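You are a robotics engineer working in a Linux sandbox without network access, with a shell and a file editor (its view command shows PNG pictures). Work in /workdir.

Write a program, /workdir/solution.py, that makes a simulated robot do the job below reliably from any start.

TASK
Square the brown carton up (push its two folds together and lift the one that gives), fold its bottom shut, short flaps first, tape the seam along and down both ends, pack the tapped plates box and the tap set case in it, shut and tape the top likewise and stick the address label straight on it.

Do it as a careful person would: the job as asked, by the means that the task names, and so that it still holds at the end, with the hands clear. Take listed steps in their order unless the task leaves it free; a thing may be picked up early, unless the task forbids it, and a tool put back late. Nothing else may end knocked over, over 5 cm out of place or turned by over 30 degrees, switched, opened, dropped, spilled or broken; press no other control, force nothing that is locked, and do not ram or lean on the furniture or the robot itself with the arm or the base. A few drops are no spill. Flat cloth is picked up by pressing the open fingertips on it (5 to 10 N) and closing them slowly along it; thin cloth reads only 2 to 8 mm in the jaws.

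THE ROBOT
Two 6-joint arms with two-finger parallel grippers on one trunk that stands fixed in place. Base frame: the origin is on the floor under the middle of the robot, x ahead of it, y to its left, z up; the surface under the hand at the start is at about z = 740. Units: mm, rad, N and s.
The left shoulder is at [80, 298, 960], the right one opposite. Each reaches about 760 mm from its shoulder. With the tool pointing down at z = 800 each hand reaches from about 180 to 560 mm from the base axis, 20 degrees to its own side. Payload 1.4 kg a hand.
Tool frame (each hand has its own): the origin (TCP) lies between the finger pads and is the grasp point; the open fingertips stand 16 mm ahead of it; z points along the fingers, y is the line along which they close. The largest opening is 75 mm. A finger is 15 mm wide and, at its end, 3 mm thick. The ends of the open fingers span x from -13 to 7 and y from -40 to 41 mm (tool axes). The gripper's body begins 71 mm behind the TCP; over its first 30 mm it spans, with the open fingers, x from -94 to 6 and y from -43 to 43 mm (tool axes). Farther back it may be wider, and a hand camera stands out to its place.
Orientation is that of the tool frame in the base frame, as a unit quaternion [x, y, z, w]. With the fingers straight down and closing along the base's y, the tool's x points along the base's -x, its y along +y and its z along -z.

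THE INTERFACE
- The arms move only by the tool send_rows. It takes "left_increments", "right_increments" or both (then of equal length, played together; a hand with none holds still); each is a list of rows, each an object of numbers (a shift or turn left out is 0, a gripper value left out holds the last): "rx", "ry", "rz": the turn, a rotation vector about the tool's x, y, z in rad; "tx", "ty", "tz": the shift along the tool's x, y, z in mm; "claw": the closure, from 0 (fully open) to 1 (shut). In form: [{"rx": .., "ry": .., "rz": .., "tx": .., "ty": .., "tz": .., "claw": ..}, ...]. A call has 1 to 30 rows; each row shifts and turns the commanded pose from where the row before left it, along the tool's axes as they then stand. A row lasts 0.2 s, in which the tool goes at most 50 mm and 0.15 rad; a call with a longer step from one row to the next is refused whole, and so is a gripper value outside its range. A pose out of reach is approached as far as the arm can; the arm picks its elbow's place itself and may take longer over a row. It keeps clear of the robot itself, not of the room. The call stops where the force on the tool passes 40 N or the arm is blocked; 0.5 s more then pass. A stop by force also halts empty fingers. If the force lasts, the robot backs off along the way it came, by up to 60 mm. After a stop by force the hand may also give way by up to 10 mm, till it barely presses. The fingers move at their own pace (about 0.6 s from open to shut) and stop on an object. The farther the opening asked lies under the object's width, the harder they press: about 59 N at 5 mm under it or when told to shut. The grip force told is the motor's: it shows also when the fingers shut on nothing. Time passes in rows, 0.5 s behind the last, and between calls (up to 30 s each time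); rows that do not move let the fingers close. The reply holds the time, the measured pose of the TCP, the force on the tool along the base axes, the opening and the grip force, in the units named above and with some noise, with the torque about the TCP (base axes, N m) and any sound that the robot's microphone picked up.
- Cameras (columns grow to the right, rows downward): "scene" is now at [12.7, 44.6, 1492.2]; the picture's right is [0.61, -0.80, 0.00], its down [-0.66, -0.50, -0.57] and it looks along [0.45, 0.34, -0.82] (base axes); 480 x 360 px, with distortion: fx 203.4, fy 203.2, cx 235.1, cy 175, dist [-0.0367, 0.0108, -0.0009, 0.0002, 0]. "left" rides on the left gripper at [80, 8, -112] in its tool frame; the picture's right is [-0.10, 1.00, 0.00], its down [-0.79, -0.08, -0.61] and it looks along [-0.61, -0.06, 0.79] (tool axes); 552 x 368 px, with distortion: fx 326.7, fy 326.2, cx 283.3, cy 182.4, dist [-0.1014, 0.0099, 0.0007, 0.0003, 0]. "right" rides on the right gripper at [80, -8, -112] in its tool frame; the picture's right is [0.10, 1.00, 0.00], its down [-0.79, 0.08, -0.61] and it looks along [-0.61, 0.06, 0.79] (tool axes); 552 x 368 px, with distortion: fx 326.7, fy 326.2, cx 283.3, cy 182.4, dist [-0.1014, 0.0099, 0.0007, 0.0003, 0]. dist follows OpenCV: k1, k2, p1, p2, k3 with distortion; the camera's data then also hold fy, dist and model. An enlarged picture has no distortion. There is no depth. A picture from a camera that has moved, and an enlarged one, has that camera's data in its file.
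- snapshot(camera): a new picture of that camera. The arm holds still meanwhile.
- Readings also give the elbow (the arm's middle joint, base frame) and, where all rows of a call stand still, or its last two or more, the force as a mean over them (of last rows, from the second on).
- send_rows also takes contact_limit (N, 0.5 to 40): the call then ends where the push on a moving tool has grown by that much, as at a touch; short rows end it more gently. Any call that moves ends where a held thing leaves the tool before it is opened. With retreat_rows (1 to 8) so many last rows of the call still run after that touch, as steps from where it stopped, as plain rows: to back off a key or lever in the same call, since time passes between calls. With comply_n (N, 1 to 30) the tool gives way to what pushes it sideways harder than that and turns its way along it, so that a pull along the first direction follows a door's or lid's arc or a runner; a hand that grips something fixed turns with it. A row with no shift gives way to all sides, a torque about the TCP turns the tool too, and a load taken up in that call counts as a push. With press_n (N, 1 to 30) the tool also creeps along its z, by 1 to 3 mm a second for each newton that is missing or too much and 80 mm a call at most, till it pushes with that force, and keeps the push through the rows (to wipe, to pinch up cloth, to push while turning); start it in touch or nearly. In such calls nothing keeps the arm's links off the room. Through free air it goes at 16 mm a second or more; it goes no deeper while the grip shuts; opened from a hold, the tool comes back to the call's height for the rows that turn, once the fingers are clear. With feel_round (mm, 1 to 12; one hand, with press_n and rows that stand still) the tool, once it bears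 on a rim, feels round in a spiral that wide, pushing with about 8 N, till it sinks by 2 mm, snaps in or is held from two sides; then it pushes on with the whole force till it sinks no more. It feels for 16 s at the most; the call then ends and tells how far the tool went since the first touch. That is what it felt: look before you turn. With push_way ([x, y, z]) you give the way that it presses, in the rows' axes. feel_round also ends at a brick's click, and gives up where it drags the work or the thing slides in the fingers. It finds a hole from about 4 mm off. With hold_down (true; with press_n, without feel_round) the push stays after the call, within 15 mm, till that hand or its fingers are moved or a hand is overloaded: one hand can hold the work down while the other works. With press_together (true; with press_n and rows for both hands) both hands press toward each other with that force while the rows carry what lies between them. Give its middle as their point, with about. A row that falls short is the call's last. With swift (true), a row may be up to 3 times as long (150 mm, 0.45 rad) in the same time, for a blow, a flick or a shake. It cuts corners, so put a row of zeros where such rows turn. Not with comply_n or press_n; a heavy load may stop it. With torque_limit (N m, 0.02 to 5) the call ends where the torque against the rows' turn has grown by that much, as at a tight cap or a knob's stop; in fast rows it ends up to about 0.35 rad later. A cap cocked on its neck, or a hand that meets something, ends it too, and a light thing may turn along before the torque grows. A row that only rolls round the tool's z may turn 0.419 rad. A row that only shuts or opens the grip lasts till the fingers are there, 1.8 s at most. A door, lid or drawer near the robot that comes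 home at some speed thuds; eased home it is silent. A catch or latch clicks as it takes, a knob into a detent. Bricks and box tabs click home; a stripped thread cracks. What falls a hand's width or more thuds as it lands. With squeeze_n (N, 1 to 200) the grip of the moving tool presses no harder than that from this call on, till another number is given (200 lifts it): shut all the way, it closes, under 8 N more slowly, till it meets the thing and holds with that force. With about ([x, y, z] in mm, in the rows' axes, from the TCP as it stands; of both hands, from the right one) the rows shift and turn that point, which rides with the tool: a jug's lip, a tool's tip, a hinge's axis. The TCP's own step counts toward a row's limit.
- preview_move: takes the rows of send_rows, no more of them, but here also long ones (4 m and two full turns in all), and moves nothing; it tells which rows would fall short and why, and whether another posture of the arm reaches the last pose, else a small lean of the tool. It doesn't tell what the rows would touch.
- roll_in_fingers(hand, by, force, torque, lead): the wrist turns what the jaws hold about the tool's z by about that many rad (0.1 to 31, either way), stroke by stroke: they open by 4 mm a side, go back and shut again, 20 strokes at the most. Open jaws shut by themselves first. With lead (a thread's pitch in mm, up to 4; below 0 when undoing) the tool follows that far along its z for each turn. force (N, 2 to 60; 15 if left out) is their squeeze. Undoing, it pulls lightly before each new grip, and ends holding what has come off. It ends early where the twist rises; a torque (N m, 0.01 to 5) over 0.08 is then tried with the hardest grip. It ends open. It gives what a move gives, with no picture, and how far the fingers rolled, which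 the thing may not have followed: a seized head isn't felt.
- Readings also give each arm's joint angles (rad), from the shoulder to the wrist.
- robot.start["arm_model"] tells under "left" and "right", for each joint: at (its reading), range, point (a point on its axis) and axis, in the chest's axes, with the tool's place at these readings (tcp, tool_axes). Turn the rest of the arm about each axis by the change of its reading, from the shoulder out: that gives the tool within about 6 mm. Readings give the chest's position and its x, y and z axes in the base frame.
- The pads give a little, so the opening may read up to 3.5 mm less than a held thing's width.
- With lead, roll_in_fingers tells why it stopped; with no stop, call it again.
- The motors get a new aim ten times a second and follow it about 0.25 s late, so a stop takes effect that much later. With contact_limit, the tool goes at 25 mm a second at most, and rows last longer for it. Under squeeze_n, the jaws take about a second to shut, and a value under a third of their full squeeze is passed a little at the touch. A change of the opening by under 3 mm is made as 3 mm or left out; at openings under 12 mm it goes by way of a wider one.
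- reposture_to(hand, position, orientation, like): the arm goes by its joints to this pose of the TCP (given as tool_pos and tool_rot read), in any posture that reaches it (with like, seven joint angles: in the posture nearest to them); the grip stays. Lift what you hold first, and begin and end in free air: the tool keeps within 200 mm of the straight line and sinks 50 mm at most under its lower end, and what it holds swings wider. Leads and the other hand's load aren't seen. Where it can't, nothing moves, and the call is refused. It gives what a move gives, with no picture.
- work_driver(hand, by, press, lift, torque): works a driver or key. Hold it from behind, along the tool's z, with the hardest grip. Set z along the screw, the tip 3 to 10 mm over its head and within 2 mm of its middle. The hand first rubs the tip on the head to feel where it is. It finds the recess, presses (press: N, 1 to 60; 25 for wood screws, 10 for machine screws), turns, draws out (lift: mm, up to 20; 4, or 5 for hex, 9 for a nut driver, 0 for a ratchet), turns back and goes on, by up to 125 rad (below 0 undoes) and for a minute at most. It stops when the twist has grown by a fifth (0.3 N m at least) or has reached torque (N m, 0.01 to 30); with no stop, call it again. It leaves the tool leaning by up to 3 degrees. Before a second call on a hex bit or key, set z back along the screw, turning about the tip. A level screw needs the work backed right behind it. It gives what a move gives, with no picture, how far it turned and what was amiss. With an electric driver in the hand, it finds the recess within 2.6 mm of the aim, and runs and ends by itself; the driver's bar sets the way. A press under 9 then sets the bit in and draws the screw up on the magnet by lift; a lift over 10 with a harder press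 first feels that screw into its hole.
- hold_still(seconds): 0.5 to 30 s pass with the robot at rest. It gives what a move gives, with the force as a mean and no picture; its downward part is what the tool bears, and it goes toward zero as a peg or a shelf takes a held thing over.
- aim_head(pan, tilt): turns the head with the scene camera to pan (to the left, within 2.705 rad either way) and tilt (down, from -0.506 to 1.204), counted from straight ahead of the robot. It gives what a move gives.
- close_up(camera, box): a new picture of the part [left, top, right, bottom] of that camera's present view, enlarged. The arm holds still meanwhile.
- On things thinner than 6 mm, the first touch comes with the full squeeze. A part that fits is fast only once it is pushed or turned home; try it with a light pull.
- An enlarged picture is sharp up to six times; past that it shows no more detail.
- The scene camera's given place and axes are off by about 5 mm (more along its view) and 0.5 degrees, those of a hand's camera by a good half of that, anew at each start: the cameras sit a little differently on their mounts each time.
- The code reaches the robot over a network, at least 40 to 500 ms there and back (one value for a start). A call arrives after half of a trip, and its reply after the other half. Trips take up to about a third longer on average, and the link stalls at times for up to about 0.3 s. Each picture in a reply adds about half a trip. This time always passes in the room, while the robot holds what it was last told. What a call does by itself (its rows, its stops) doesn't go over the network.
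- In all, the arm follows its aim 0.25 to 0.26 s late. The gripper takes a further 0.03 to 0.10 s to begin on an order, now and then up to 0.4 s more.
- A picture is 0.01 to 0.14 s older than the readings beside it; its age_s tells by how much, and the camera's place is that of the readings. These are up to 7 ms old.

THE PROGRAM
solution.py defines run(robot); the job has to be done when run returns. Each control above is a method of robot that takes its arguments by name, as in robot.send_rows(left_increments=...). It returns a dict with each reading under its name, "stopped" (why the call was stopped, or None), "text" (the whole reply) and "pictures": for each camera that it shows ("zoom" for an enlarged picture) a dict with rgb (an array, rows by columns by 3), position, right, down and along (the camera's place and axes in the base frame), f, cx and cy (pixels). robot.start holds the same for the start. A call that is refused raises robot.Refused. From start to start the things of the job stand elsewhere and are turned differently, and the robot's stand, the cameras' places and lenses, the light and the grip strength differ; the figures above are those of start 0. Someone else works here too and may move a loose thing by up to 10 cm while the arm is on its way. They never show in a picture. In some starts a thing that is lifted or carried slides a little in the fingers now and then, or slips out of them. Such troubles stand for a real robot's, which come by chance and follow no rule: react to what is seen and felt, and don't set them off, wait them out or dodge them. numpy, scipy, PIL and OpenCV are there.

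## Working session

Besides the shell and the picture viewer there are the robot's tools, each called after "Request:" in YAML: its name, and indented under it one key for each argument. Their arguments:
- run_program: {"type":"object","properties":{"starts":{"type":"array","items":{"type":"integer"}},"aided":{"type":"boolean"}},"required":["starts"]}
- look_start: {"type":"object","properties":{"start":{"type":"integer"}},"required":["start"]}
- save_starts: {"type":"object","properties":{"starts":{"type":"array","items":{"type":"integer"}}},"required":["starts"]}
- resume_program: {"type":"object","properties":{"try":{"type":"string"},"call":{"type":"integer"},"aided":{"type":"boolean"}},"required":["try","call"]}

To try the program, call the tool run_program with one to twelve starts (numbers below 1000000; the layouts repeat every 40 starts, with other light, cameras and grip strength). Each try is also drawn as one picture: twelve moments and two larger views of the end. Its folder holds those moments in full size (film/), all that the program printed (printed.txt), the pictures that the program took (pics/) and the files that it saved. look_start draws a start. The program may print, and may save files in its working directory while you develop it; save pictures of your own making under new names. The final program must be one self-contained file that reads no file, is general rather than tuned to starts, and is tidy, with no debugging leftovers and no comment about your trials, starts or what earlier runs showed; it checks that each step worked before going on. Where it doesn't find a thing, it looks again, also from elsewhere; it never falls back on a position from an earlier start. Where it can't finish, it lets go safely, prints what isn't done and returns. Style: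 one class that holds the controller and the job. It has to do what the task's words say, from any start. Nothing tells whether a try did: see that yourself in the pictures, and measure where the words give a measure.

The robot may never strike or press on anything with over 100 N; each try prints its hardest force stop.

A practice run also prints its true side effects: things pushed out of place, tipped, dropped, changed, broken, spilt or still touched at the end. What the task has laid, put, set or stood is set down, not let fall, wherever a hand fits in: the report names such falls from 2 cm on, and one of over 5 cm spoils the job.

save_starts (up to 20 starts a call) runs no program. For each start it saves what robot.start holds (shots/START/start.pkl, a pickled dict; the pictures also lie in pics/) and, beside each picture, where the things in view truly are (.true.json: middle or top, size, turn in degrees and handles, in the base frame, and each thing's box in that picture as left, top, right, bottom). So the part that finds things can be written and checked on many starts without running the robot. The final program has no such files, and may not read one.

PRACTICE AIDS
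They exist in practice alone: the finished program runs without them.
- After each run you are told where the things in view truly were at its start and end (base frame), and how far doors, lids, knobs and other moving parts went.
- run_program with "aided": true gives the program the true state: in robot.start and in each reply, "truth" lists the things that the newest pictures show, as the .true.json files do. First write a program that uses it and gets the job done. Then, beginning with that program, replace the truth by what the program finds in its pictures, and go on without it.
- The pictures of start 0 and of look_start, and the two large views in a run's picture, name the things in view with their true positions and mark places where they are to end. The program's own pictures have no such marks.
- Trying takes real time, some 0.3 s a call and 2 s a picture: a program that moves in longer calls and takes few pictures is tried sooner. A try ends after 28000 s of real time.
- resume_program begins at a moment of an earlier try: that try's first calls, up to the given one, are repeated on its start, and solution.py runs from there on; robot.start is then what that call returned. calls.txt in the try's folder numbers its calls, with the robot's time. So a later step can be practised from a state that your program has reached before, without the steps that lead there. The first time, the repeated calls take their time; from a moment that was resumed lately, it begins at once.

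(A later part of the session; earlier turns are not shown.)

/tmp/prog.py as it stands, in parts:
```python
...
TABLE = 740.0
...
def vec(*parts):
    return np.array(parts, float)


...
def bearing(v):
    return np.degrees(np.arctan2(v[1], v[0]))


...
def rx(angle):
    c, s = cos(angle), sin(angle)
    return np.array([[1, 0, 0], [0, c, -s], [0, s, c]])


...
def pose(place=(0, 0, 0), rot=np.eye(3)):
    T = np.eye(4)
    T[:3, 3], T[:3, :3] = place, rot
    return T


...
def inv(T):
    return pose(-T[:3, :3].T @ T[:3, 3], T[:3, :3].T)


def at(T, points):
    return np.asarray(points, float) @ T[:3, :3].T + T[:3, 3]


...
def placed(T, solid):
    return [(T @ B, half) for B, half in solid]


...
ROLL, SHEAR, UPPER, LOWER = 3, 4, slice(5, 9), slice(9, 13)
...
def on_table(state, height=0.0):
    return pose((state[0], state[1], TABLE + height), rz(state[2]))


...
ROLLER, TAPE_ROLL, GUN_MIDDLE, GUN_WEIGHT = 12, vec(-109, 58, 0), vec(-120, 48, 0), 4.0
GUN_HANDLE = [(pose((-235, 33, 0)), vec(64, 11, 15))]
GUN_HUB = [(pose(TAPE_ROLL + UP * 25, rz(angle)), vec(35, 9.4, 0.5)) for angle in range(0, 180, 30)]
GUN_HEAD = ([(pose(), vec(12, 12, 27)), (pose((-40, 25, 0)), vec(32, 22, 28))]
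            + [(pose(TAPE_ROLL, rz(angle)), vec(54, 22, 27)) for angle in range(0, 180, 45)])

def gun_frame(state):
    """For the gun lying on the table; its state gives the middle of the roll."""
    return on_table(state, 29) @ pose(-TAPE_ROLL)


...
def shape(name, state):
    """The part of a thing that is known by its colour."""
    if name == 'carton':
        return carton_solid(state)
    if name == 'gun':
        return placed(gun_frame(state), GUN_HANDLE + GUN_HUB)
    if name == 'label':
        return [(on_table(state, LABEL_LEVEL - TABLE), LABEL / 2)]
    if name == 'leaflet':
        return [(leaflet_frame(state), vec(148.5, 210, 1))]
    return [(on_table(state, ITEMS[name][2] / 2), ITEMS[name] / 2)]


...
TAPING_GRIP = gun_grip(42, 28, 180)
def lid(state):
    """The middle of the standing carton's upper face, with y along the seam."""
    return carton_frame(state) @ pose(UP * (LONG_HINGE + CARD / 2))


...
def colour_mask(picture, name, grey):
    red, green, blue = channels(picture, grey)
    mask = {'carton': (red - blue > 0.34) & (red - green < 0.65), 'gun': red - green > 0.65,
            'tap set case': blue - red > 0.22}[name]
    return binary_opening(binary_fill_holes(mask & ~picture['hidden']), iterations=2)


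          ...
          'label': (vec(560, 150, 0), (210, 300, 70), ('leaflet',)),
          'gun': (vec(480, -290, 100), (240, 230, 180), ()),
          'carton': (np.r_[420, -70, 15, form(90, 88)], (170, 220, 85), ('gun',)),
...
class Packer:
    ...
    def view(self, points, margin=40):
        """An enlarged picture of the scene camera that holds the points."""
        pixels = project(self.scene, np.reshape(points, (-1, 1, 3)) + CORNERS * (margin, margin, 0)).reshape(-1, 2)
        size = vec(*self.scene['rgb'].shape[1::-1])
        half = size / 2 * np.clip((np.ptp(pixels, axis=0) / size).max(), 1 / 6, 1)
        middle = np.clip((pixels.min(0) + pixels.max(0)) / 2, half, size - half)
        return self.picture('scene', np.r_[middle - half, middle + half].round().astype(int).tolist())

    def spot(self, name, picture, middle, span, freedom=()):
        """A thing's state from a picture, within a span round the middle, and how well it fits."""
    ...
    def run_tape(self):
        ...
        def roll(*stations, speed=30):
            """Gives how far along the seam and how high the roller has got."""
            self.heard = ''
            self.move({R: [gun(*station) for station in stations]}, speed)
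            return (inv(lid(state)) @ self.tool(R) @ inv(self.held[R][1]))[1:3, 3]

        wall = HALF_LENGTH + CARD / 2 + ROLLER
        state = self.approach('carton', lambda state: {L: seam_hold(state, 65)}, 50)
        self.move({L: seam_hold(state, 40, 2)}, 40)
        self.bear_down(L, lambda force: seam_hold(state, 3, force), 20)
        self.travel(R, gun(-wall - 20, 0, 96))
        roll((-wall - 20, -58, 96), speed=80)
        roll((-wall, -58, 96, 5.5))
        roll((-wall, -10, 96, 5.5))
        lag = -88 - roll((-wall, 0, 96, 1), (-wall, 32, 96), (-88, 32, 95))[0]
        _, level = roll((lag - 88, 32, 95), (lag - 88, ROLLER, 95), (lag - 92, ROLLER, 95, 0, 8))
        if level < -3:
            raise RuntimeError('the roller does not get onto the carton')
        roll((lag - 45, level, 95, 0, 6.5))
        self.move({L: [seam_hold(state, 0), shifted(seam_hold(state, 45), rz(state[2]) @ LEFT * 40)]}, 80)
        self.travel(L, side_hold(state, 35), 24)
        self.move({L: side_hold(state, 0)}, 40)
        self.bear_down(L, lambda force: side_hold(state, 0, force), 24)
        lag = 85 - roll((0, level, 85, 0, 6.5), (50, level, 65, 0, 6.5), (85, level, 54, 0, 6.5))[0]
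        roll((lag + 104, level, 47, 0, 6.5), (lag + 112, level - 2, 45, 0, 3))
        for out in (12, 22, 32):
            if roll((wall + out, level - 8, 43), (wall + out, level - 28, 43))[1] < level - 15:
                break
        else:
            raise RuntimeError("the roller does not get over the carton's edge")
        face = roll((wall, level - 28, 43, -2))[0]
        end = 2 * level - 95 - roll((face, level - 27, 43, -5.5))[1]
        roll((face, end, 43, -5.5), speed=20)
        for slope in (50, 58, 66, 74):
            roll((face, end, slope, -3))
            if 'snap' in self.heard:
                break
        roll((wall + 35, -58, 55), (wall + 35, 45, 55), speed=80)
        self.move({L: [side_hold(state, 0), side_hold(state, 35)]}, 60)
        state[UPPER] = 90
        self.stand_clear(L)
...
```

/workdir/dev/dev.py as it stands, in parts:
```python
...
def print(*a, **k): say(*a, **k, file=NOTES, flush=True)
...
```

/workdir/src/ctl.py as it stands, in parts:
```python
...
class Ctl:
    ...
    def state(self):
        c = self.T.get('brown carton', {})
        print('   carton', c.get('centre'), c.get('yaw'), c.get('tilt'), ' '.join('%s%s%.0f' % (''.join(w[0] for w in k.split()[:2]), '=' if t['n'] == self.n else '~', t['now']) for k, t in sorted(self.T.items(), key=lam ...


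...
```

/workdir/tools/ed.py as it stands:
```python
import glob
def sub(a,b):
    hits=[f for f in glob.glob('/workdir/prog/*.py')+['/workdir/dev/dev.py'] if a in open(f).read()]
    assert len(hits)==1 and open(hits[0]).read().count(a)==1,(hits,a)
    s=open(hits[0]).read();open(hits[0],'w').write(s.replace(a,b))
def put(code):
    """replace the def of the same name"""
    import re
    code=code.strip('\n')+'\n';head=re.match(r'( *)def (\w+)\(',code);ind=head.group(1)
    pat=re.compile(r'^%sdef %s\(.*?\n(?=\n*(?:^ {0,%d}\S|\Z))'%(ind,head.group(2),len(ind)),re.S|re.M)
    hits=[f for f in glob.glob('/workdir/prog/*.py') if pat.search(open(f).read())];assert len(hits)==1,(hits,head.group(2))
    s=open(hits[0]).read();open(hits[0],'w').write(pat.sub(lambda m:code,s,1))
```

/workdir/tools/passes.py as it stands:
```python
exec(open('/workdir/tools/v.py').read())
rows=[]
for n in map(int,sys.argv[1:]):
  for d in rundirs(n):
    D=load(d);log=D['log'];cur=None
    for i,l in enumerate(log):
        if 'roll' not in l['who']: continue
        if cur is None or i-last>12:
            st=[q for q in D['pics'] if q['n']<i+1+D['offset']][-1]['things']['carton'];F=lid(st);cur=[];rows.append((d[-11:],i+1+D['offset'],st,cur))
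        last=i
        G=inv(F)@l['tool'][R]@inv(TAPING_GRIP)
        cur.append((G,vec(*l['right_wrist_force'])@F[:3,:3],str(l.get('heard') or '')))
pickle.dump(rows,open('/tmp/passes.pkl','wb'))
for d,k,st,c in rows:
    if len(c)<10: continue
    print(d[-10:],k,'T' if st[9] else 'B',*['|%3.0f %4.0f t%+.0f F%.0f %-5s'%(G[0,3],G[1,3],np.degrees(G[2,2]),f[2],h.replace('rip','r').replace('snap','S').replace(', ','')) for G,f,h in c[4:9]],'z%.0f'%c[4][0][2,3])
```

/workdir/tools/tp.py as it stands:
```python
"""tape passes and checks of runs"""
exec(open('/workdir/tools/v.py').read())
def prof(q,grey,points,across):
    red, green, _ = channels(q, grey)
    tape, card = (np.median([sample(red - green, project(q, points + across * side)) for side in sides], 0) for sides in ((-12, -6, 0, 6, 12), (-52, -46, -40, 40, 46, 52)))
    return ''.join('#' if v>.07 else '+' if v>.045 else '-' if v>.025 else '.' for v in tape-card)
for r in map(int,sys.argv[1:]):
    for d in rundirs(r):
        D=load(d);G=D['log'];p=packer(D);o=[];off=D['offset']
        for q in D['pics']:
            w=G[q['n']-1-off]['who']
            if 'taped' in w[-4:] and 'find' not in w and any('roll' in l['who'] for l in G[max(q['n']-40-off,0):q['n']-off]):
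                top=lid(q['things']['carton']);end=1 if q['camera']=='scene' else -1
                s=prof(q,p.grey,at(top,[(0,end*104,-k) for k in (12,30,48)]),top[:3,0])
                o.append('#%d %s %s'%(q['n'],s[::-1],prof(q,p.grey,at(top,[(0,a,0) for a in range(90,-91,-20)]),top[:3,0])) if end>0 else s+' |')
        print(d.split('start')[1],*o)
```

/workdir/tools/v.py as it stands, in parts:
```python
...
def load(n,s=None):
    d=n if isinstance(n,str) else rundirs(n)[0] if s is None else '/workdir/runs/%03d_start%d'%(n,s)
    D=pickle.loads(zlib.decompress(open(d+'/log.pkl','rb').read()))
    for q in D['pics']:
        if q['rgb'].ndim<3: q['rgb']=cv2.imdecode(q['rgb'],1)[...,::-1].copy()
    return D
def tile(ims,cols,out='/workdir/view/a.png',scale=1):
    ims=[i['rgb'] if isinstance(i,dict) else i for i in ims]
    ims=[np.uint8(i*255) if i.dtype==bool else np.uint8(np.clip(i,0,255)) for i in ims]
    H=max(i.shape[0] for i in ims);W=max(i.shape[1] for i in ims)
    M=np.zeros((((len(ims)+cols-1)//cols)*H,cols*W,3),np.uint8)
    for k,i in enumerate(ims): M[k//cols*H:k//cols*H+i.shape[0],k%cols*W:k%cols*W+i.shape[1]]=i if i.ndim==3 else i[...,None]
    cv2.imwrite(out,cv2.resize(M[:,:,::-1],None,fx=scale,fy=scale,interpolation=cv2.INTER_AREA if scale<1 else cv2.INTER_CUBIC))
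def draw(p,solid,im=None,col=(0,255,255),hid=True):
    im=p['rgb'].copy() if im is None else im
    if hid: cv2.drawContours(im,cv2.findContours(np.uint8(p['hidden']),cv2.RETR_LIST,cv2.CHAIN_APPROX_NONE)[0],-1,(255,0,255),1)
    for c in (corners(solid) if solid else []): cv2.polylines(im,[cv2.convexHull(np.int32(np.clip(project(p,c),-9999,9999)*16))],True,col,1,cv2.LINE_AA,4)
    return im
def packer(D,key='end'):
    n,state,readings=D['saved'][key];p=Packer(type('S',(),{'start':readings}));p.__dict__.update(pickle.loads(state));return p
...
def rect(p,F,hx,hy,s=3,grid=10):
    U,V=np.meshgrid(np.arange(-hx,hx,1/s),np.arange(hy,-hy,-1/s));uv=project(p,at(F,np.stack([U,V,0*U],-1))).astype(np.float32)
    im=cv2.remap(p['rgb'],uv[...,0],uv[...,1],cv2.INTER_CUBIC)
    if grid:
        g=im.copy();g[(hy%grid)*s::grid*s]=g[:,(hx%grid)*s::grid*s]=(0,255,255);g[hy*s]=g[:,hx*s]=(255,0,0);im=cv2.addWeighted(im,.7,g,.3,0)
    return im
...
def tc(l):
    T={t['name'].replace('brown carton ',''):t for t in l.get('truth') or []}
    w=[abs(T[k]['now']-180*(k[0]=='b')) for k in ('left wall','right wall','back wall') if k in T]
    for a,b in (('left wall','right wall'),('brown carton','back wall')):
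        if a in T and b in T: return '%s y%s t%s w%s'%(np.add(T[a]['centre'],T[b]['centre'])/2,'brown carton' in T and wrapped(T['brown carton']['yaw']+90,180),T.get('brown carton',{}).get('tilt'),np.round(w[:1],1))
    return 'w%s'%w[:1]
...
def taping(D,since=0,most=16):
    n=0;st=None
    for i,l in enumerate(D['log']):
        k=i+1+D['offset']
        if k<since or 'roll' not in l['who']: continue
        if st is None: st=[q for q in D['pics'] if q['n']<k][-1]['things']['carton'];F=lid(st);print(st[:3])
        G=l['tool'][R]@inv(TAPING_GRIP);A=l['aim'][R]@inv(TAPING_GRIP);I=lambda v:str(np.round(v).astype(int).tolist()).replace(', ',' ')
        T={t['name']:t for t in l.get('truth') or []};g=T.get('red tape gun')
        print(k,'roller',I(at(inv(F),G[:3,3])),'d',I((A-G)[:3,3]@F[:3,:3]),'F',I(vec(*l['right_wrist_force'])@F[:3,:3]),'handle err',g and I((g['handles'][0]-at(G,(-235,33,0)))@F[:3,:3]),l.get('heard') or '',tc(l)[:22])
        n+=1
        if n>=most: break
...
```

Request:
run_program:
  starts: [49,55,56,57,58,59]
  aided: true

```text
start 49: the program ran to its end; ended at 1625 s after 735 calls; force stops 0; side effects: none; picture: runs/087_start49/film.png
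truly, at the start (base frame, mm): brown carton middle [415.0, -1.0, 742.0], turned -78.0 degrees; tapped plates box middle [341.0, 169.0, 762.0], turned -154.0 degrees; brown carton inside top [376.0, -9.0, 813.0], turned -78.0 degrees; tap set case middle [483.0, 289.0, 754.0], turned 62.0 degrees; address label middle [600.0, 253.0, 815.0], turned -74.0 degrees; brown carton left bottom flap middle [333.0, 12.0, 748.0], turned to 0.0 degrees (shut 90.0, open 0.0); brown carton front bottom flap middle [335.0, -18.0, 742.0], turned to 0.0 degrees (shut 90.0, open 0.0); brown carton back bottom flap middle [365.0, -155.0, 751.0], turned to 0.0 degrees (shut 90.0, open 0.0); brown carton left wall middle [408.0, 29.0, 748.0], turned to 2.0 degrees (shut 90.0, open 0.0); brown carton back wall middle [445.0, -138.0, 751.0], turned to 178.0 degrees (shut 90.0, open 0.0); brown carton left top flap middle [484.0, 45.0, 748.0], turned to 0.0 degrees (shut 90.0, open 0.0); brown carton front top flap middle [494.0, 16.0, 742.0], turned to 0.0 degrees (shut 90.0, open 0.0); label feeder middle [625.0, 261.0, 777.0], turned -74.0 degrees; brown carton back top flap middle [524.0, -120.0, 751.0], turned to 0.0 degrees (shut 90.0, open 0.0); thick washer middle [103.0, 501.0, 774.0], turned 0.0 degrees; knurled thumb nut middle [103.0, 558.0, 773.0], turned 0.0 degrees
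truly, at the end (base frame, mm): brown carton middle [438.0, 18.0, 787.0], turned -36.0 degrees; tapped plates box middle [364.0, -50.0, 769.0], turned 144.0 degrees; address label middle [411.0, -19.0, 835.0], turned -125.0 degrees
truly, parts that move: brown carton left bottom flap turns from 90 (shut) to 0 (open) degrees: 0 at the start, -1.4 to 100.9 on the way, 89.7 at the end; brown carton front bottom flap turns from 90 (shut) to 0 (open) degrees: 0 at the start, 0 to 90.4 on the way, 90 at the end; brown carton back bottom flap turns from 90 (shut) to 0 (open) degrees: 0 at the start, -0.2 to 90.4 on the way, 90 at the end; brown carton left wall turns from 90 (shut) to 0 (open) degrees: 2 at the start, 2 to 135 on the way, 88.5 at the end; brown carton back wall turns from 90 (shut) to 0 (open) degrees: 178 at the start, 45 to 178 on the way, 91.5 at the end; brown carton left top flap turns from 90 (shut) to 0 (open) degrees: 0 at the start, -0.5 to 98.2 on the way, 90 at the end; brown carton front top flap turns from 90 (shut) to 0 (open) degrees: 0 at the start, -0.5 to 90.4 on the way, 90.3 at the end; brown carton back top flap turns from 90 (shut) to 0 (open) degrees: 0 at the start, -1.2 to 90.4 on the way, 90.2 at the end
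DONE ['14#670 the tape has a gap']

start 55: the program ran to its end; ended at 1343 s after 662 calls; force stops 0; side effects: none; picture: runs/087_start55/film.png
truly, at the start (base frame, mm): brown carton middle [490.0, -61.0, 742.0], turned -82.0 degrees; tapped plates box middle [375.0, 272.0, 762.0], turned 103.0 degrees; brown carton inside top [451.0, -67.0, 813.0], turned -82.0 degrees; tap set case middle [520.0, 301.0, 754.0], turned -92.0 degrees; address label middle [681.0, 175.0, 815.0], turned -97.0 degrees; brown carton left bottom flap middle [409.0, -42.0, 748.0], turned to 0.0 degrees (shut 90.0, open 0.0); brown carton front bottom flap middle [410.0, -73.0, 742.0], turned to 0.0 degrees (shut 90.0, open 0.0); brown carton back bottom flap middle [430.0, -211.0, 751.0], turned to 0.0 degrees (shut 90.0, open 0.0); brown carton left wall middle [486.0, -31.0, 748.0], turned to 2.0 degrees (shut 90.0, open 0.0); brown carton back wall middle [511.0, -199.0, 751.0], turned to 178.0 degrees (shut 90.0, open 0.0); brown carton left top flap middle [562.0, -20.0, 748.0], turned to 0.0 degrees (shut 90.0, open 0.0); brown carton front top flap middle [571.0, -49.0, 742.0], turned to 0.0 degrees (shut 90.0, open 0.0); label feeder middle [707.0, 172.0, 777.0], turned -97.0 degrees; brown carton back top flap middle [591.0, -187.0, 751.0], turned to 0.0 degrees (shut 90.0, open 0.0); jig parts board middle [183.0, 565.0, 759.0], turned 0.0 degrees; drill bush middle [153.0, 565.0, 759.0], turned 0.0 degrees
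truly, at the end (base frame, mm): brown carton middle [456.0, 23.0, 787.0], turned -35.0 degrees; tapped plates box middle [383.0, -49.0, 769.0], turned -35.0 degrees; address label middle [431.0, -16.0, 835.0], turned -125.0 degrees
truly, parts that move: brown carton left bottom flap turns from 90 (shut) to 0 (open) degrees: 0 at the start, -1.6 to 100.1 on the way, 89.7 at the end; brown carton front bottom flap turns from 90 (shut) to 0 (open) degrees: 0 at the start, 0 to 90.5 on the way, 90 at the end; brown carton back bottom flap turns from 90 (shut) to 0 (open) degrees: 0 at the start, 0 to 90.4 on the way, 90 at the end; brown carton left wall turns from 90 (shut) to 0 (open) degrees: 2 at the start, 2 to 135 on the way, 87.4 at the end; brown carton back wall turns from 90 (shut) to 0 (open) degrees: 178 at the start, 45 to 178 on the way, 92.6 at the end; brown carton left top flap turns from 90 (shut) to 0 (open) degrees: 0 at the start, -1 to 99.3 on the way, 90 at the end; brown carton front top flap turns from 90 (shut) to 0 (open) degrees: 0 at the start, -1.5 to 90.4 on the way, 90.3 at the end; brown carton back top flap turns from 90 (shut) to 0 (open) degrees: 0 at the start, -4.3 to 90.4 on the way, 90.2 at the end
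DONE []

start 56: the program ran to its end; ended at 1418 s after 606 calls; force stops 0; side effects: none; picture: runs/087_start56/film.png
truly, at the start (base frame, mm): brown carton middle [399.0, 14.0, 742.0], turned -84.0 degrees; tapped plates box middle [394.0, 205.0, 762.0], turned -32.0 degrees; brown carton inside top [359.0, 10.0, 813.0], turned -84.0 degrees; tap set case middle [391.0, 370.0, 754.0], turned -168.0 degrees; address label middle [637.0, 281.0, 815.0], turned -65.0 degrees; brown carton left bottom flap middle [319.0, 37.0, 748.0], turned to 0.0 degrees (shut 90.0, open 0.0); brown carton front bottom flap middle [318.0, 6.0, 742.0], turned to 0.0 degrees (shut 90.0, open 0.0); brown carton left wall middle [396.0, 44.0, 748.0], turned to 2.0 degrees (shut 90.0, open 0.0); brown carton back bottom flap middle [331.0, -133.0, 751.0], turned to 0.0 degrees (shut 90.0, open 0.0); brown carton back wall middle [412.0, -125.0, 751.0], turned to 178.0 degrees (shut 90.0, open 0.0); brown carton left top flap middle [473.0, 52.0, 748.0], turned to 0.0 degrees (shut 90.0, open 0.0); brown carton front top flap middle [480.0, 22.0, 742.0], turned to 0.0 degrees (shut 90.0, open 0.0); brown carton back top flap middle [493.0, -117.0, 751.0], turned to 0.0 degrees (shut 90.0, open 0.0); label feeder middle [661.0, 292.0, 777.0], turned -65.0 degrees; jig parts board middle [183.0, 615.0, 759.0], turned 0.0 degrees; leaflet middle [695.0, -21.0, 873.0], turned -88.0 degrees
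truly, at the end (base frame, mm): brown carton middle [449.0, 17.0, 787.0], turned -35.0 degrees; tapped plates box middle [375.0, -50.0, 769.0], turned -36.0 degrees; address label middle [422.0, -17.0, 835.0], turned -125.0 degrees
truly, parts that move: brown carton left bottom flap turns from 90 (shut) to 0 (open) degrees: 0 at the start, -1.6 to 100.5 on the way, 89.7 at the end; brown carton front bottom flap turns from 90 (shut) to 0 (open) degrees: 0 at the start, 0 to 90.4 on the way, 90 at the end; brown carton left wall turns from 90 (shut) to 0 (open) degrees: 2 at the start, 2 to 135 on the way, 89.1 at the end; brown carton back bottom flap turns from 90 (shut) to 0 (open) degrees: 0 at the start, -0.8 to 90.4 on the way, 90 at the end; brown carton back wall turns from 90 (shut) to 0 (open) degrees: 178 at the start, 45 to 178 on the way, 90.9 at the end; brown carton left top flap turns from 90 (shut) to 0 (open) degrees: 0 at the start, -0.4 to 97.6 on the way, 89.9 at the end; brown carton front top flap turns from 90 (shut) to 0 (open) degrees: 0 at the start, -0.3 to 90.4 on the way, 90.3 at the end; brown carton back top flap turns from 90 (shut) to 0 (open) degrees: 0 at the start, -1.3 to 90.4 on the way, 90.2 at the end
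DONE []

start 57: the program ran to its end; ended at 1382 s after 670 calls; force stops 0; side effects: none; picture: runs/087_start57/film.png
truly, at the start (base frame, mm): brown carton middle [372.0, -23.0, 742.0], turned -84.0 degrees; tapped plates box middle [286.0, 150.0, 762.0], turned 138.0 degrees; brown carton inside top [333.0, -27.0, 813.0], turned -84.0 degrees; tap set case middle [483.0, 198.0, 754.0], turned 113.0 degrees; address label middle [612.0, 228.0, 815.0], turned -96.0 degrees; brown carton left bottom flap middle [292.0, -1.0, 748.0], turned to 0.0 degrees (shut 90.0, open 0.0); brown carton front bottom flap middle [291.0, -32.0, 742.0], turned to 0.0 degrees (shut 90.0, open 0.0); brown carton left wall middle [369.0, 7.0, 748.0], turned to 2.0 degrees (shut 90.0, open 0.0); brown carton back bottom flap middle [306.0, -171.0, 751.0], turned to 0.0 degrees (shut 90.0, open 0.0); brown carton back wall middle [387.0, -162.0, 751.0], turned to 178.0 degrees (shut 90.0, open 0.0); brown carton left top flap middle [446.0, 15.0, 748.0], turned to 0.0 degrees (shut 90.0, open 0.0); brown carton front top flap middle [453.0, -14.0, 742.0], turned to 0.0 degrees (shut 90.0, open 0.0); brown carton back top flap middle [468.0, -153.0, 751.0], turned to 0.0 degrees (shut 90.0, open 0.0); thick washer middle [213.0, 451.0, 774.0], turned 0.0 degrees; knurled thumb nut middle [213.0, 508.0, 773.0], turned 0.0 degrees; label feeder middle [638.0, 225.0, 777.0], turned -96.0 degrees
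truly, at the end (base frame, mm): brown carton middle [443.0, 20.0, 787.0], turned -37.0 degrees; tapped plates box middle [367.0, -49.0, 769.0], turned 146.0 degrees; address label middle [417.0, -17.0, 835.0], turned -126.0 degrees
truly, parts that move: brown carton left bottom flap turns from 90 (shut) to 0 (open) degrees: 0 at the start, -1.3 to 101.4 on the way, 89.7 at the end; brown carton front bottom flap turns from 90 (shut) to 0 (open) degrees: 0 at the start, 0 to 90.3 on the way, 90 at the end; brown carton left wall turns from 90 (shut) to 0 (open) degrees: 2 at the start, 2 to 135 on the way, 87.4 at the end; brown carton back bottom flap turns from 90 (shut) to 0 (open) degrees: 0 at the start, 0 to 90.4 on the way, 90 at the end; brown carton back wall turns from 90 (shut) to 0 (open) degrees: 178 at the start, 45 to 178 on the way, 92.6 at the end; brown carton left top flap turns from 90 (shut) to 0 (open) degrees: 0 at the start, -0.5 to 98.4 on the way, 90 at the end; brown carton front top flap turns from 90 (shut) to 0 (open) degrees: 0 at the start, -1.3 to 90.4 on the way, 90.3 at the end; brown carton back top flap turns from 90 (shut) to 0 (open) degrees: 0 at the start, -1.5 to 90.4 on the way, 90.3 at the end
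DONE ['14#552 stopped in row 5 (right hand): the held thing']

start 58: the program ran to its end; ended at 1302 s after 649 calls; force stops 0; side effects: none; picture: runs/087_start58/film.png
truly, at the start (base frame, mm): brown carton middle [454.0, -47.0, 742.0], turned -74.0 degrees; tapped plates box middle [501.0, 128.0, 762.0], turned 142.0 degrees; brown carton inside top [416.0, -58.0, 813.0], turned -74.0 degrees; tap set case middle [524.0, 285.0, 754.0], turned 79.0 degrees; address label middle [631.0, 167.0, 815.0], turned -78.0 degrees; brown carton left bottom flap middle [372.0, -39.0, 748.0], turned to 0.0 degrees (shut 90.0, open 0.0); brown carton front bottom flap middle [376.0, -69.0, 742.0], turned to 0.0 degrees (shut 90.0, open 0.0); brown carton left wall middle [446.0, -18.0, 748.0], turned to 2.0 degrees (shut 90.0, open 0.0); brown carton back bottom flap middle [415.0, -204.0, 751.0], turned to 0.0 degrees (shut 90.0, open 0.0); brown carton back wall middle [493.0, -181.0, 751.0], turned to 178.0 degrees (shut 90.0, open 0.0); brown carton left top flap middle [520.0, 3.0, 748.0], turned to 0.0 degrees (shut 90.0, open 0.0); thick washer middle [213.0, 451.0, 774.0], turned 0.0 degrees; brown carton front top flap middle [533.0, -24.0, 742.0], turned to 0.0 degrees (shut 90.0, open 0.0); brown carton back top flap middle [571.0, -159.0, 751.0], turned to 0.0 degrees (shut 90.0, open 0.0); label feeder middle [656.0, 173.0, 777.0], turned -78.0 degrees
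truly, at the end (base frame, mm): brown carton middle [450.0, 22.0, 787.0], turned -34.0 degrees; tapped plates box middle [380.0, -51.0, 769.0], turned 147.0 degrees; address label middle [425.0, -13.0, 835.0], turned -123.0 degrees
truly, parts that move: brown carton left bottom flap turns from 90 (shut) to 0 (open) degrees: 0 at the start, -1.5 to 101 on the way, 89.7 at the end; brown carton front bottom flap turns from 90 (shut) to 0 (open) degrees: 0 at the start, 0 to 90.3 on the way, 90 at the end; brown carton left wall turns from 90 (shut) to 0 (open) degrees: 2 at the start, 2 to 135 on the way, 88.2 at the end; brown carton back bottom flap turns from 90 (shut) to 0 (open) degrees: 0 at the start, 0 to 90.3 on the way, 90 at the end; brown carton back wall turns from 90 (shut) to 0 (open) degrees: 178 at the start, 45 to 178 on the way, 91.8 at the end; brown carton left top flap turns from 90 (shut) to 0 (open) degrees: 0 at the start, 0 to 98.7 on the way, 89.9 at the end; brown carton front top flap turns from 90 (shut) to 0 (open) degrees: 0 at the start, -0.6 to 90.3 on the way, 90.3 at the end; brown carton back top flap turns from 90 (shut) to 0 (open) degrees: 0 at the start, -0.8 to 90.3 on the way, 90.2 at the end
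DONE []

start 59: the program ran to its end; ended at 1246 s after 632 calls; force stops 0; side effects: none; picture: runs/087_start59/film.png
truly, at the start (base frame, mm): brown carton middle [412.0, -10.0, 742.0], turned -90.0 degrees; tapped plates box middle [283.0, 189.0, 762.0], turned 40.0 degrees; brown carton inside top [372.0, -10.0, 813.0], turned -90.0 degrees; tap set case middle [418.0, 320.0, 754.0], turned 0.0 degrees; address label middle [572.0, 240.0, 815.0], turned -90.0 degrees; brown carton left bottom flap middle [335.0, 20.0, 748.0], turned to 0.0 degrees (shut 90.0, open 0.0); brown carton front bottom flap middle [331.0, -10.0, 742.0], turned to 0.0 degrees (shut 90.0, open 0.0); brown carton back bottom flap middle [331.0, -150.0, 751.0], turned to 0.0 degrees (shut 90.0, open 0.0); brown carton left wall middle [412.0, 20.0, 748.0], turned to 2.0 degrees (shut 90.0, open 0.0); brown carton back wall middle [412.0, -150.0, 751.0], turned to 178.0 degrees (shut 90.0, open 0.0); brown carton left top flap middle [489.0, 20.0, 748.0], turned to 0.0 degrees (shut 90.0, open 0.0); brown carton front top flap middle [493.0, -10.0, 742.0], turned to 0.0 degrees (shut 90.0, open 0.0); brown carton back top flap middle [493.0, -150.0, 751.0], turned to 0.0 degrees (shut 90.0, open 0.0); label feeder middle [598.0, 240.0, 777.0], turned -90.0 degrees; leaflet middle [691.0, -80.0, 873.0], turned -90.0 degrees; red tape gun middle [451.0, -376.0, 769.0], turned 10.0 degrees
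truly, at the end (base frame, mm): brown carton middle [455.0, 12.0, 787.0], turned -36.0 degrees; tapped plates box middle [378.0, -61.0, 769.0], turned -37.0 degrees; address label middle [429.0, -24.0, 835.0], turned -126.0 degrees
truly, parts that move: brown carton left bottom flap turns from 90 (shut) to 0 (open) degrees: 0 at the start, -1.8 to 100.2 on the way, 89.7 at the end; brown carton front bottom flap turns from 90 (shut) to 0 (open) degrees: 0 at the start, 0 to 90.3 on the way, 90 at the end; brown carton back bottom flap turns from 90 (shut) to 0 (open) degrees: 0 at the start, -0.3 to 90.4 on the way, 90 at the end; brown carton left wall turns from 90 (shut) to 0 (open) degrees: 2 at the start, 2 to 135 on the way, 88.3 at the end; brown carton back wall turns from 90 (shut) to 0 (open) degrees: 178 at the start, 45 to 178 on the way, 91.7 at the end; brown carton left top flap turns from 90 (shut) to 0 (open) degrees: 0 at the start, 0 to 99.7 on the way, 90 at the end; brown carton front top flap turns from 90 (shut) to 0 (open) degrees: 0 at the start, -0.9 to 90.4 on the way, 90.3 at the end; brown carton back top flap turns from 90 (shut) to 0 (open) degrees: 0 at the start, -1.1 to 90.4 on the way, 90.2 at the end
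DONE []
```

```bash
cd /workdir; ls -la runs/087_start49/log.pkl; python3 tools/passes.py 87; python3 tools/tp.py 87; cat > /tmp/a.py <<'E'
exec(open('tools/v.py').read())
for s in (49,55,56,57,58,59):
    D=load(87,s)
    print(s,[(i+1,round(l['left_wrist_force'][2])) for i,l in enumerate(D['log']) if 'bear_down' in l['who'] and 'bear_down' not in D['log'][i+1]['who']])
E
python3 /tmp/a.py
```

```text
-rw-r--r-- 1 agent agent 23055094 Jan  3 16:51 runs/087_start49/log.pkl
87_start49 321 B |  1  -90 t+0 F4 r     | 10  -67 t-2 F6 r     |  9   27 t-1 F5 rrrrr |  1   77 t-0 F4 rrr   |  1  132 t+0 F-4 r     z9
87_start49 532 T | -5  -91 t+1 F4       |  8  -61 t-2 F6 r     |  6   29 t-1 F2 rrrr  |  6   85 t-1 F3 rr    | -2  124 t+1 F-4       z6
87_start49 586 T |-12  -92 t+2 F3       |  5  -61 t-1 F5       | -2    3 t-1 F0       | -9   71 t+1 F5 r     | -4  136 t+1 F-4       z1
87_start49 639 T | -2  -89 t+0 F6 r     | 10  -63 t-2 F5 r     |  9   29 t-1 F4 rrrr  |  0   77 t-0 F4 rrr   |  1  131 t+1 F-5 r     z8
87_start55 325 B | -1  -93 t+1 F0       |  9  -62 t-1 F6 r     | 10   27 t-1 F4 rrrrr |  5   79 t-1 F6 rrr   |  0  127 t+1 F-5 r     z5
87_start55 375 B | -0  -92 t+1 F2 r     | 11  -64 t-1 F6 r     | 12   25 t-1 F4 rrrrr |  5   77 t-1 F3 rrr   |  2  125 t+1 F-4 r     z6
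87_start55 575 T |  1  -92 t+1 F2 r     | 14  -62 t-2 F6 r     | 13   28 t-1 F4 rrrr  |  6   77 t-0 F4 rrr   |  2  126 t+1 F-4 r     z6
87_start56 324 B | -6  -94 t+2 F-0       |  7  -58 t-0 F5 r     |  5   30 t-1 F2 rrrr  |  2   81 t-0 F3 rrr   |  2  126 t+1 F-6 r     z4
87_start56 519 T |-15  -93 t+3 F-2       |  2  -54 t+1 F2 r     |  4   35 t+0 F2 rrrrr |  1   82 t+0 F3 rrr   |  2  126 t+1 F-6       z-1
87_start57 345 B | -3  -91 t+1 F3 r     |  8  -63 t-1 F5 r     |  7   26 t-1 F4 rrrrrr |  0   77 t-0 F4 rrr   | -1  124 t+1 F-4 r     z7
87_start57 582 T | -4  -93 t+1 F5 r     |  6  -61 t-1 F6 r     |  4   31 t-1 F3 rrrrr | -2   80 t+0 F5 rrr   | -1  127 t+1 F-5 r     z8
87_start58 347 B |-10  -93 t+2 F4       | -1  -57 t+1 F4 r     | -2   34 t+0 F3 rrrr  | -4   83 t+1 F1 rrr   | -3  125 t+1 F-5 r     z8
87_start58 560 T | -6  -92 t+2 F3       |  4  -58 t+0 F3 r     |  2   34 t+0 F2 rrrr  | -2   83 t+1 F1 rrr   |  0  125 t+1 F-4 r     z9
87_start59 343 B | -4  -94 t+1 F5 r     |  7  -59 t-1 F5 r     |  6   27 t-0 F4 rrrr  |  1   78 t+0 F2 rrr   | -1  127 t+1 F-4 r     z5
87_start59 542 T | -7  -92 t+2 F2       |  5  -57 t-0 F4 r     |  6   28 t-0 F3 rrrr  |  0   79 t+0 F3 rrr   | -1  125 t+1 F-4 r     z5
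49 #355 ### ########## ### | #569 #-. #########. #621 #+. #########. #683 ### ########## ### |
55 #360 ### ########## ... | #411 ### ########## ### | #610 ### ########## ### |
56 #358 ### ########## ### | #554 ### ########## ### |
57 #388 ### ########## ### | #618 ### ########## ### |
58 #383 ### ########## ### | #596 ### ########## ### |
59 #377 ### ########## ### | #577 ### ########## ### |
49 [(318, 22), (334, 25), (529, 23), (547, 27), (584, 24), (600, 28), (636, 25), (653, 25)]
55 [(322, 20), (339, 25), (373, 21), (390, 25), (572, 23), (589, 25)]
56 [(321, 24), (337, 25), (517, 21), (533, 24)]
57 [(342, 20), (359, 25), (551, 21), (579, 22), (596, 24)]
58 [(344, 23), (361, 26), (557, 22), (575, 27)]
59 [(340, 21), (356, 24), (539, 23), (556, 24)]
```

```bash
cd /workdir && cat > /tmp/a.py <<'E'
exec(open('tools/v.py').read())
def tp(D,since,most):
    n=0;st=None
    for i,l in enumerate(D['log']):
        k=i+1
        if k<since or 'roll' not in l['who']: continue
        if st is None: st=[q for q in D['pics'] if q['n']<k][-1]['things']['carton'];F=lid(st)
        G=inv(F)@l['tool'][R]@inv(TAPING_GRIP);I=lambda v:str(np.round(v).astype(int).tolist()).replace(', ',' ')
        g={t['name']:t for t in l.get('truth') or []}.get('red tape gun')
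        print(k,I(G[:3,3]),'sl %.0f'%bearing(-G[1:3,0]),'F',I(vec(*l['right_wrist_force'])@F[:3,:3]),'he',g and I(at(inv(F),g['handles'][0])-at(G,(-235,33,0))),l.get('heard') or '',tc(l)[:22])
        n+=1
        if n>=most: break
D=load(87,49)
tp(D,530,15);print();tp(D,585,15);print()
P=[q for q in D['pics'] if q['n'] in (569,621)]
D=load(87,55)
tp(D,323,8)
P+=[q for q in D['pics'] if q['n'] in (360,362,363)]
tile(P,2)
E
python3 /tmp/a.py
```

```text
532 [1 -135 -56] sl 96 F [0 1 -5] he [-5 4 3]  w[88.5]
533 [3 -109 -57] sl 97 F [1 -7 -3] he [-7 0 3]  w[88.5]
534 [2 -109 -12] sl 97 F [1 -5 -5] he [-6 1 3]  w[88.5]
535 [0 -87 32] sl 95 F [1 -2 -4] he [-6 3 1]  w[88.5]
536 [-5 -91 6] sl 95 F [-2 0 4] he [-5 6 5]  w[88.5]
537 [8 -61 7] sl 92 F [0 0 6] he [-6 4 4] rip w[88.5]
548 [6 29 7] sl 68 F [-1 -1 2] he [-4 5 4] rip, rip, rip, rip w[88.5]
549 [6 85 8] sl 54 F [0 -1 3] he [-4 6 2] rip, rip w[88.5]
550 [-2 124 -9] sl 48 F [-1 -1 -4] he [-3 7 0]  w[88.5]
551 [2 129 -22] sl 43 F [0 0 -4] he [-3 7 0]  w[88.5]
552 [-1 110 -21] sl 42 F [1 3 -4] he [-4 9 0]  w[88.5]
553 [0 107 -19] sl 43 F [-1 4 -4] he [-4 11 0]  w[88.5]
554 [1 107 -61] sl 42 F [-1 7 -3] he [-3 10 1]  w[88.5]
555 [3 111 -62] sl 50 F [1 5 -4] he [-4 9 1] snap w[88.5]
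556 [3 153 44] sl 55 F [0 -2 -6] he [-2 6 0]  w[88.5]

586 [0 -133 -57] sl 96 F [0 0 -4] he [20 4 10]  [397.  -40.5 787. ] yF
587 [-1 -107 -59] sl 97 F [0 -6 -3] he [18 -1 11]  [397.  -40.5 787. ] yF
588 [-2 -106 -12] sl 98 F [1 -6 -3] he [19 -1 11]  [397.  -40.5 787. ] yF
589 [-2 -86 31] sl 95 F [2 -2 -4] he [20 2 9]  [397.  -40.5 787. ] yF
590 [-12 -92 1] sl 95 F [1 -1 3] he [22 5 11]  [397.  -40.5 787. ] yF
591 [5 -61 -1] sl 93 F [0 -2 5] he [19 2 13]  [397.  -40.5 787. ] yF
601 [-2 3 2] sl 68 F [5 -9 0] he [21 1 11]  [397.  -40.5 787. ] yF
602 [-9 71 1] sl 52 F [-1 -1 5] he [24 8 8] rip [397.  -40.5 787. ] yF
603 [-4 136 -16] sl 47 F [0 -1 -4] he [25 11 5]  [397.  -40.5 787. ] yF
604 [0 128 -28] sl 43 F [1 0 -4] he [25 12 5]  [397.  -40.5 787. ] yF
605 [-6 106 -24] sl 41 F [1 2 -4] he [24 15 3]  [397.  -40.5 787. ] yF
606 [-2 101 -25] sl 42 F [-1 7 -2] he [24 17 5]  [397.  -40.5 787. ] yF
607 [0 101 -67] sl 41 F [0 6 -3] he [24 16 5]  [397.  -40.5 787. ] yF
608 [1 104 -68] sl 49 F [1 5 -6] he [24 14 6] snap [397.  -40.5 787. ] yF
609 [1 152 43] sl 55 F [-1 0 -5] he [24 11 6]  [397.  -40.5 787. ] yF

325 [3 -137 -58] sl 96 F [1 -2 -3] he [12 -4 3]  [418. -38. 856.] y59.0
326 [4 -106 -56] sl 98 F [0 -7 -3] he [9 -8 4]  [418. -38. 856.] y59.0
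327 [1 -106 -9] sl 97 F [-1 -4 -5] he [9 -8 4]  [418. -38. 856.] y59.0
328 [3 -88 33] sl 95 F [0 -2 -3] he [9 -5 3]  [418. -38. 856.] y59.0
329 [-1 -93 5] sl 95 F [-1 1 0] he [10 -3 7]  [418. -38. 856.] y59.0
330 [9 -62 7] sl 92 F [0 -2 6] he [9 -6 5] rip [418. -38. 856.] y59.0
340 [10 27 7] sl 68 F [1 -1 4] he [8 -4 5] rip, rip, rip, rip, rip [416.5 -40.  856. ] y5
341 [5 79 9] sl 53 F [1 0 6] he [8 -2 2] rip, rip, rip [416.5 -40.  856. ] y5
```

View /workdir/view/a.png

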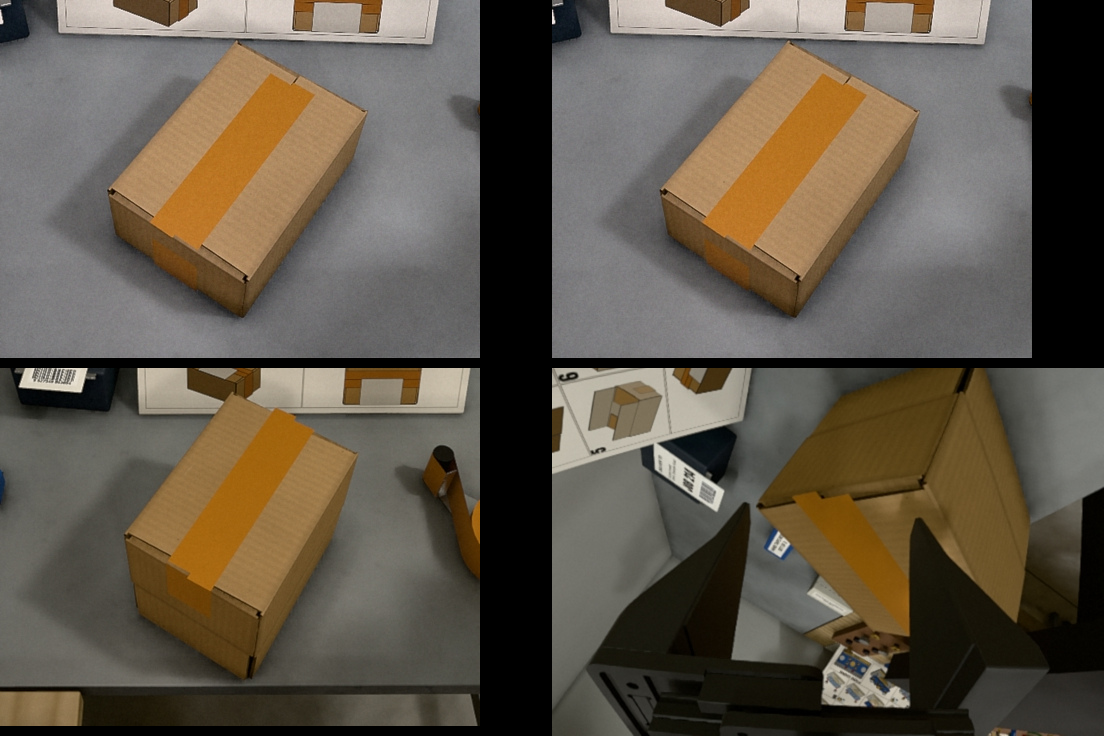

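```bash
cd /workdir && cat > /tmp/e.py <<'E'
exec(open('tools/ed.py').read())
sub("roll((-wall, -58, 96, 5.5))","roll((-wall, -58, 96, 7.5))")
sub("roll((-wall, -10, 96, 5.5))","roll((-wall, -12, 96, 7.5))")
sub("roll((-wall, 0, 96, 1), (-wall, 32, 96), (-88, 32, 95))","roll((-wall, -2, 96, 1), (-wall, 32, 96), (-88, 32, 95))")
sub("(lag - 92, ROLLER, 95, 0, 8))","(lag - 92, ROLLER, 95, 0, 9))")
sub("roll((lag - 45, level, 95, 0, 6.5))","roll((lag - 45, level, 95, 0, 7.5))")
sub("roll((0, level, 85, 0, 6.5), (50, level, 65, 0, 6.5), (85, level, 54, 0, 6.5))","roll((0, level, 85, 0, 7.5), (50, level, 65, 0, 7.5), (85, level, 54, 0, 7.5))")
sub("roll((lag + 104, level, 47, 0, 6.5), (lag + 112, level - 2, 45, 0, 3))","roll((lag + 104, level, 47, 0, 7.5), (lag + 112, level - 2, 45, 0, 3))")
sub("roll((face, level - 27, 43, -5.5))","roll((face, level - 27, 43, -6.5))")
sub("roll((face, end, 43, -5.5), speed=20)","roll((face, end, 43, -6.5), speed=20)")
E
python3 /tmp/e.py; cat > /tmp/a.py <<'E'
exec(open('tools/v.py').read())
D=load(83,42);p=packer(D)
print([(q['n'],q['camera']) for q in D['pics']])
q=D['pics'][0]
print([t for l in D['log'] for t in l.get('truth') or [] if 'gun' in t['name']][0])
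F=pose((540,-380,TABLE+52))
m=colour_mask(q,'gun',p.grey)
ims=[rect(q,F,150,150,2,20),rect(dict(q,rgb=np.uint8(m*255)[...,None].repeat(3,2)),F,150,150,2,20)]
tile(ims,2)
E
python3 /tmp/a.py
```

```text
[(541, 'scene'), (542, 'scene'), (546, 'scene')]
{'name': 'red tape gun', 'centre': [461.0, -354.0, 767.0], 'size': [307.0, 125.0, 58.0], 'yaw': 135.0, 'tilt': 176, 'foot_top_z': [727.0, 808.0], 'handles': [[514.0, -433.0, 761.0]]}
```

View /workdir/view/a.png

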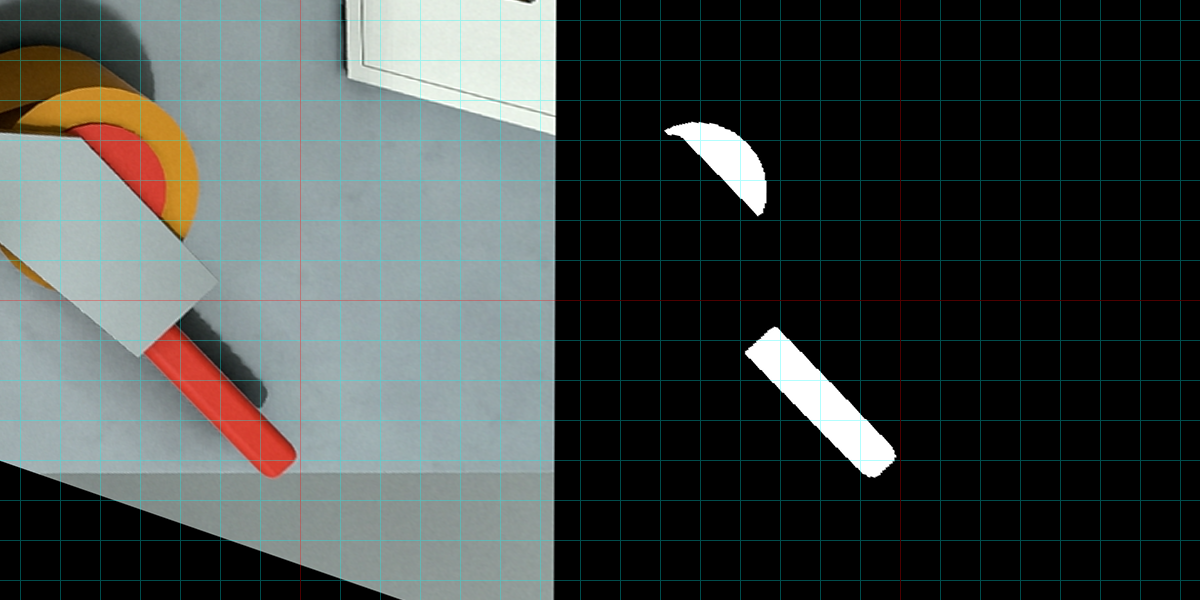

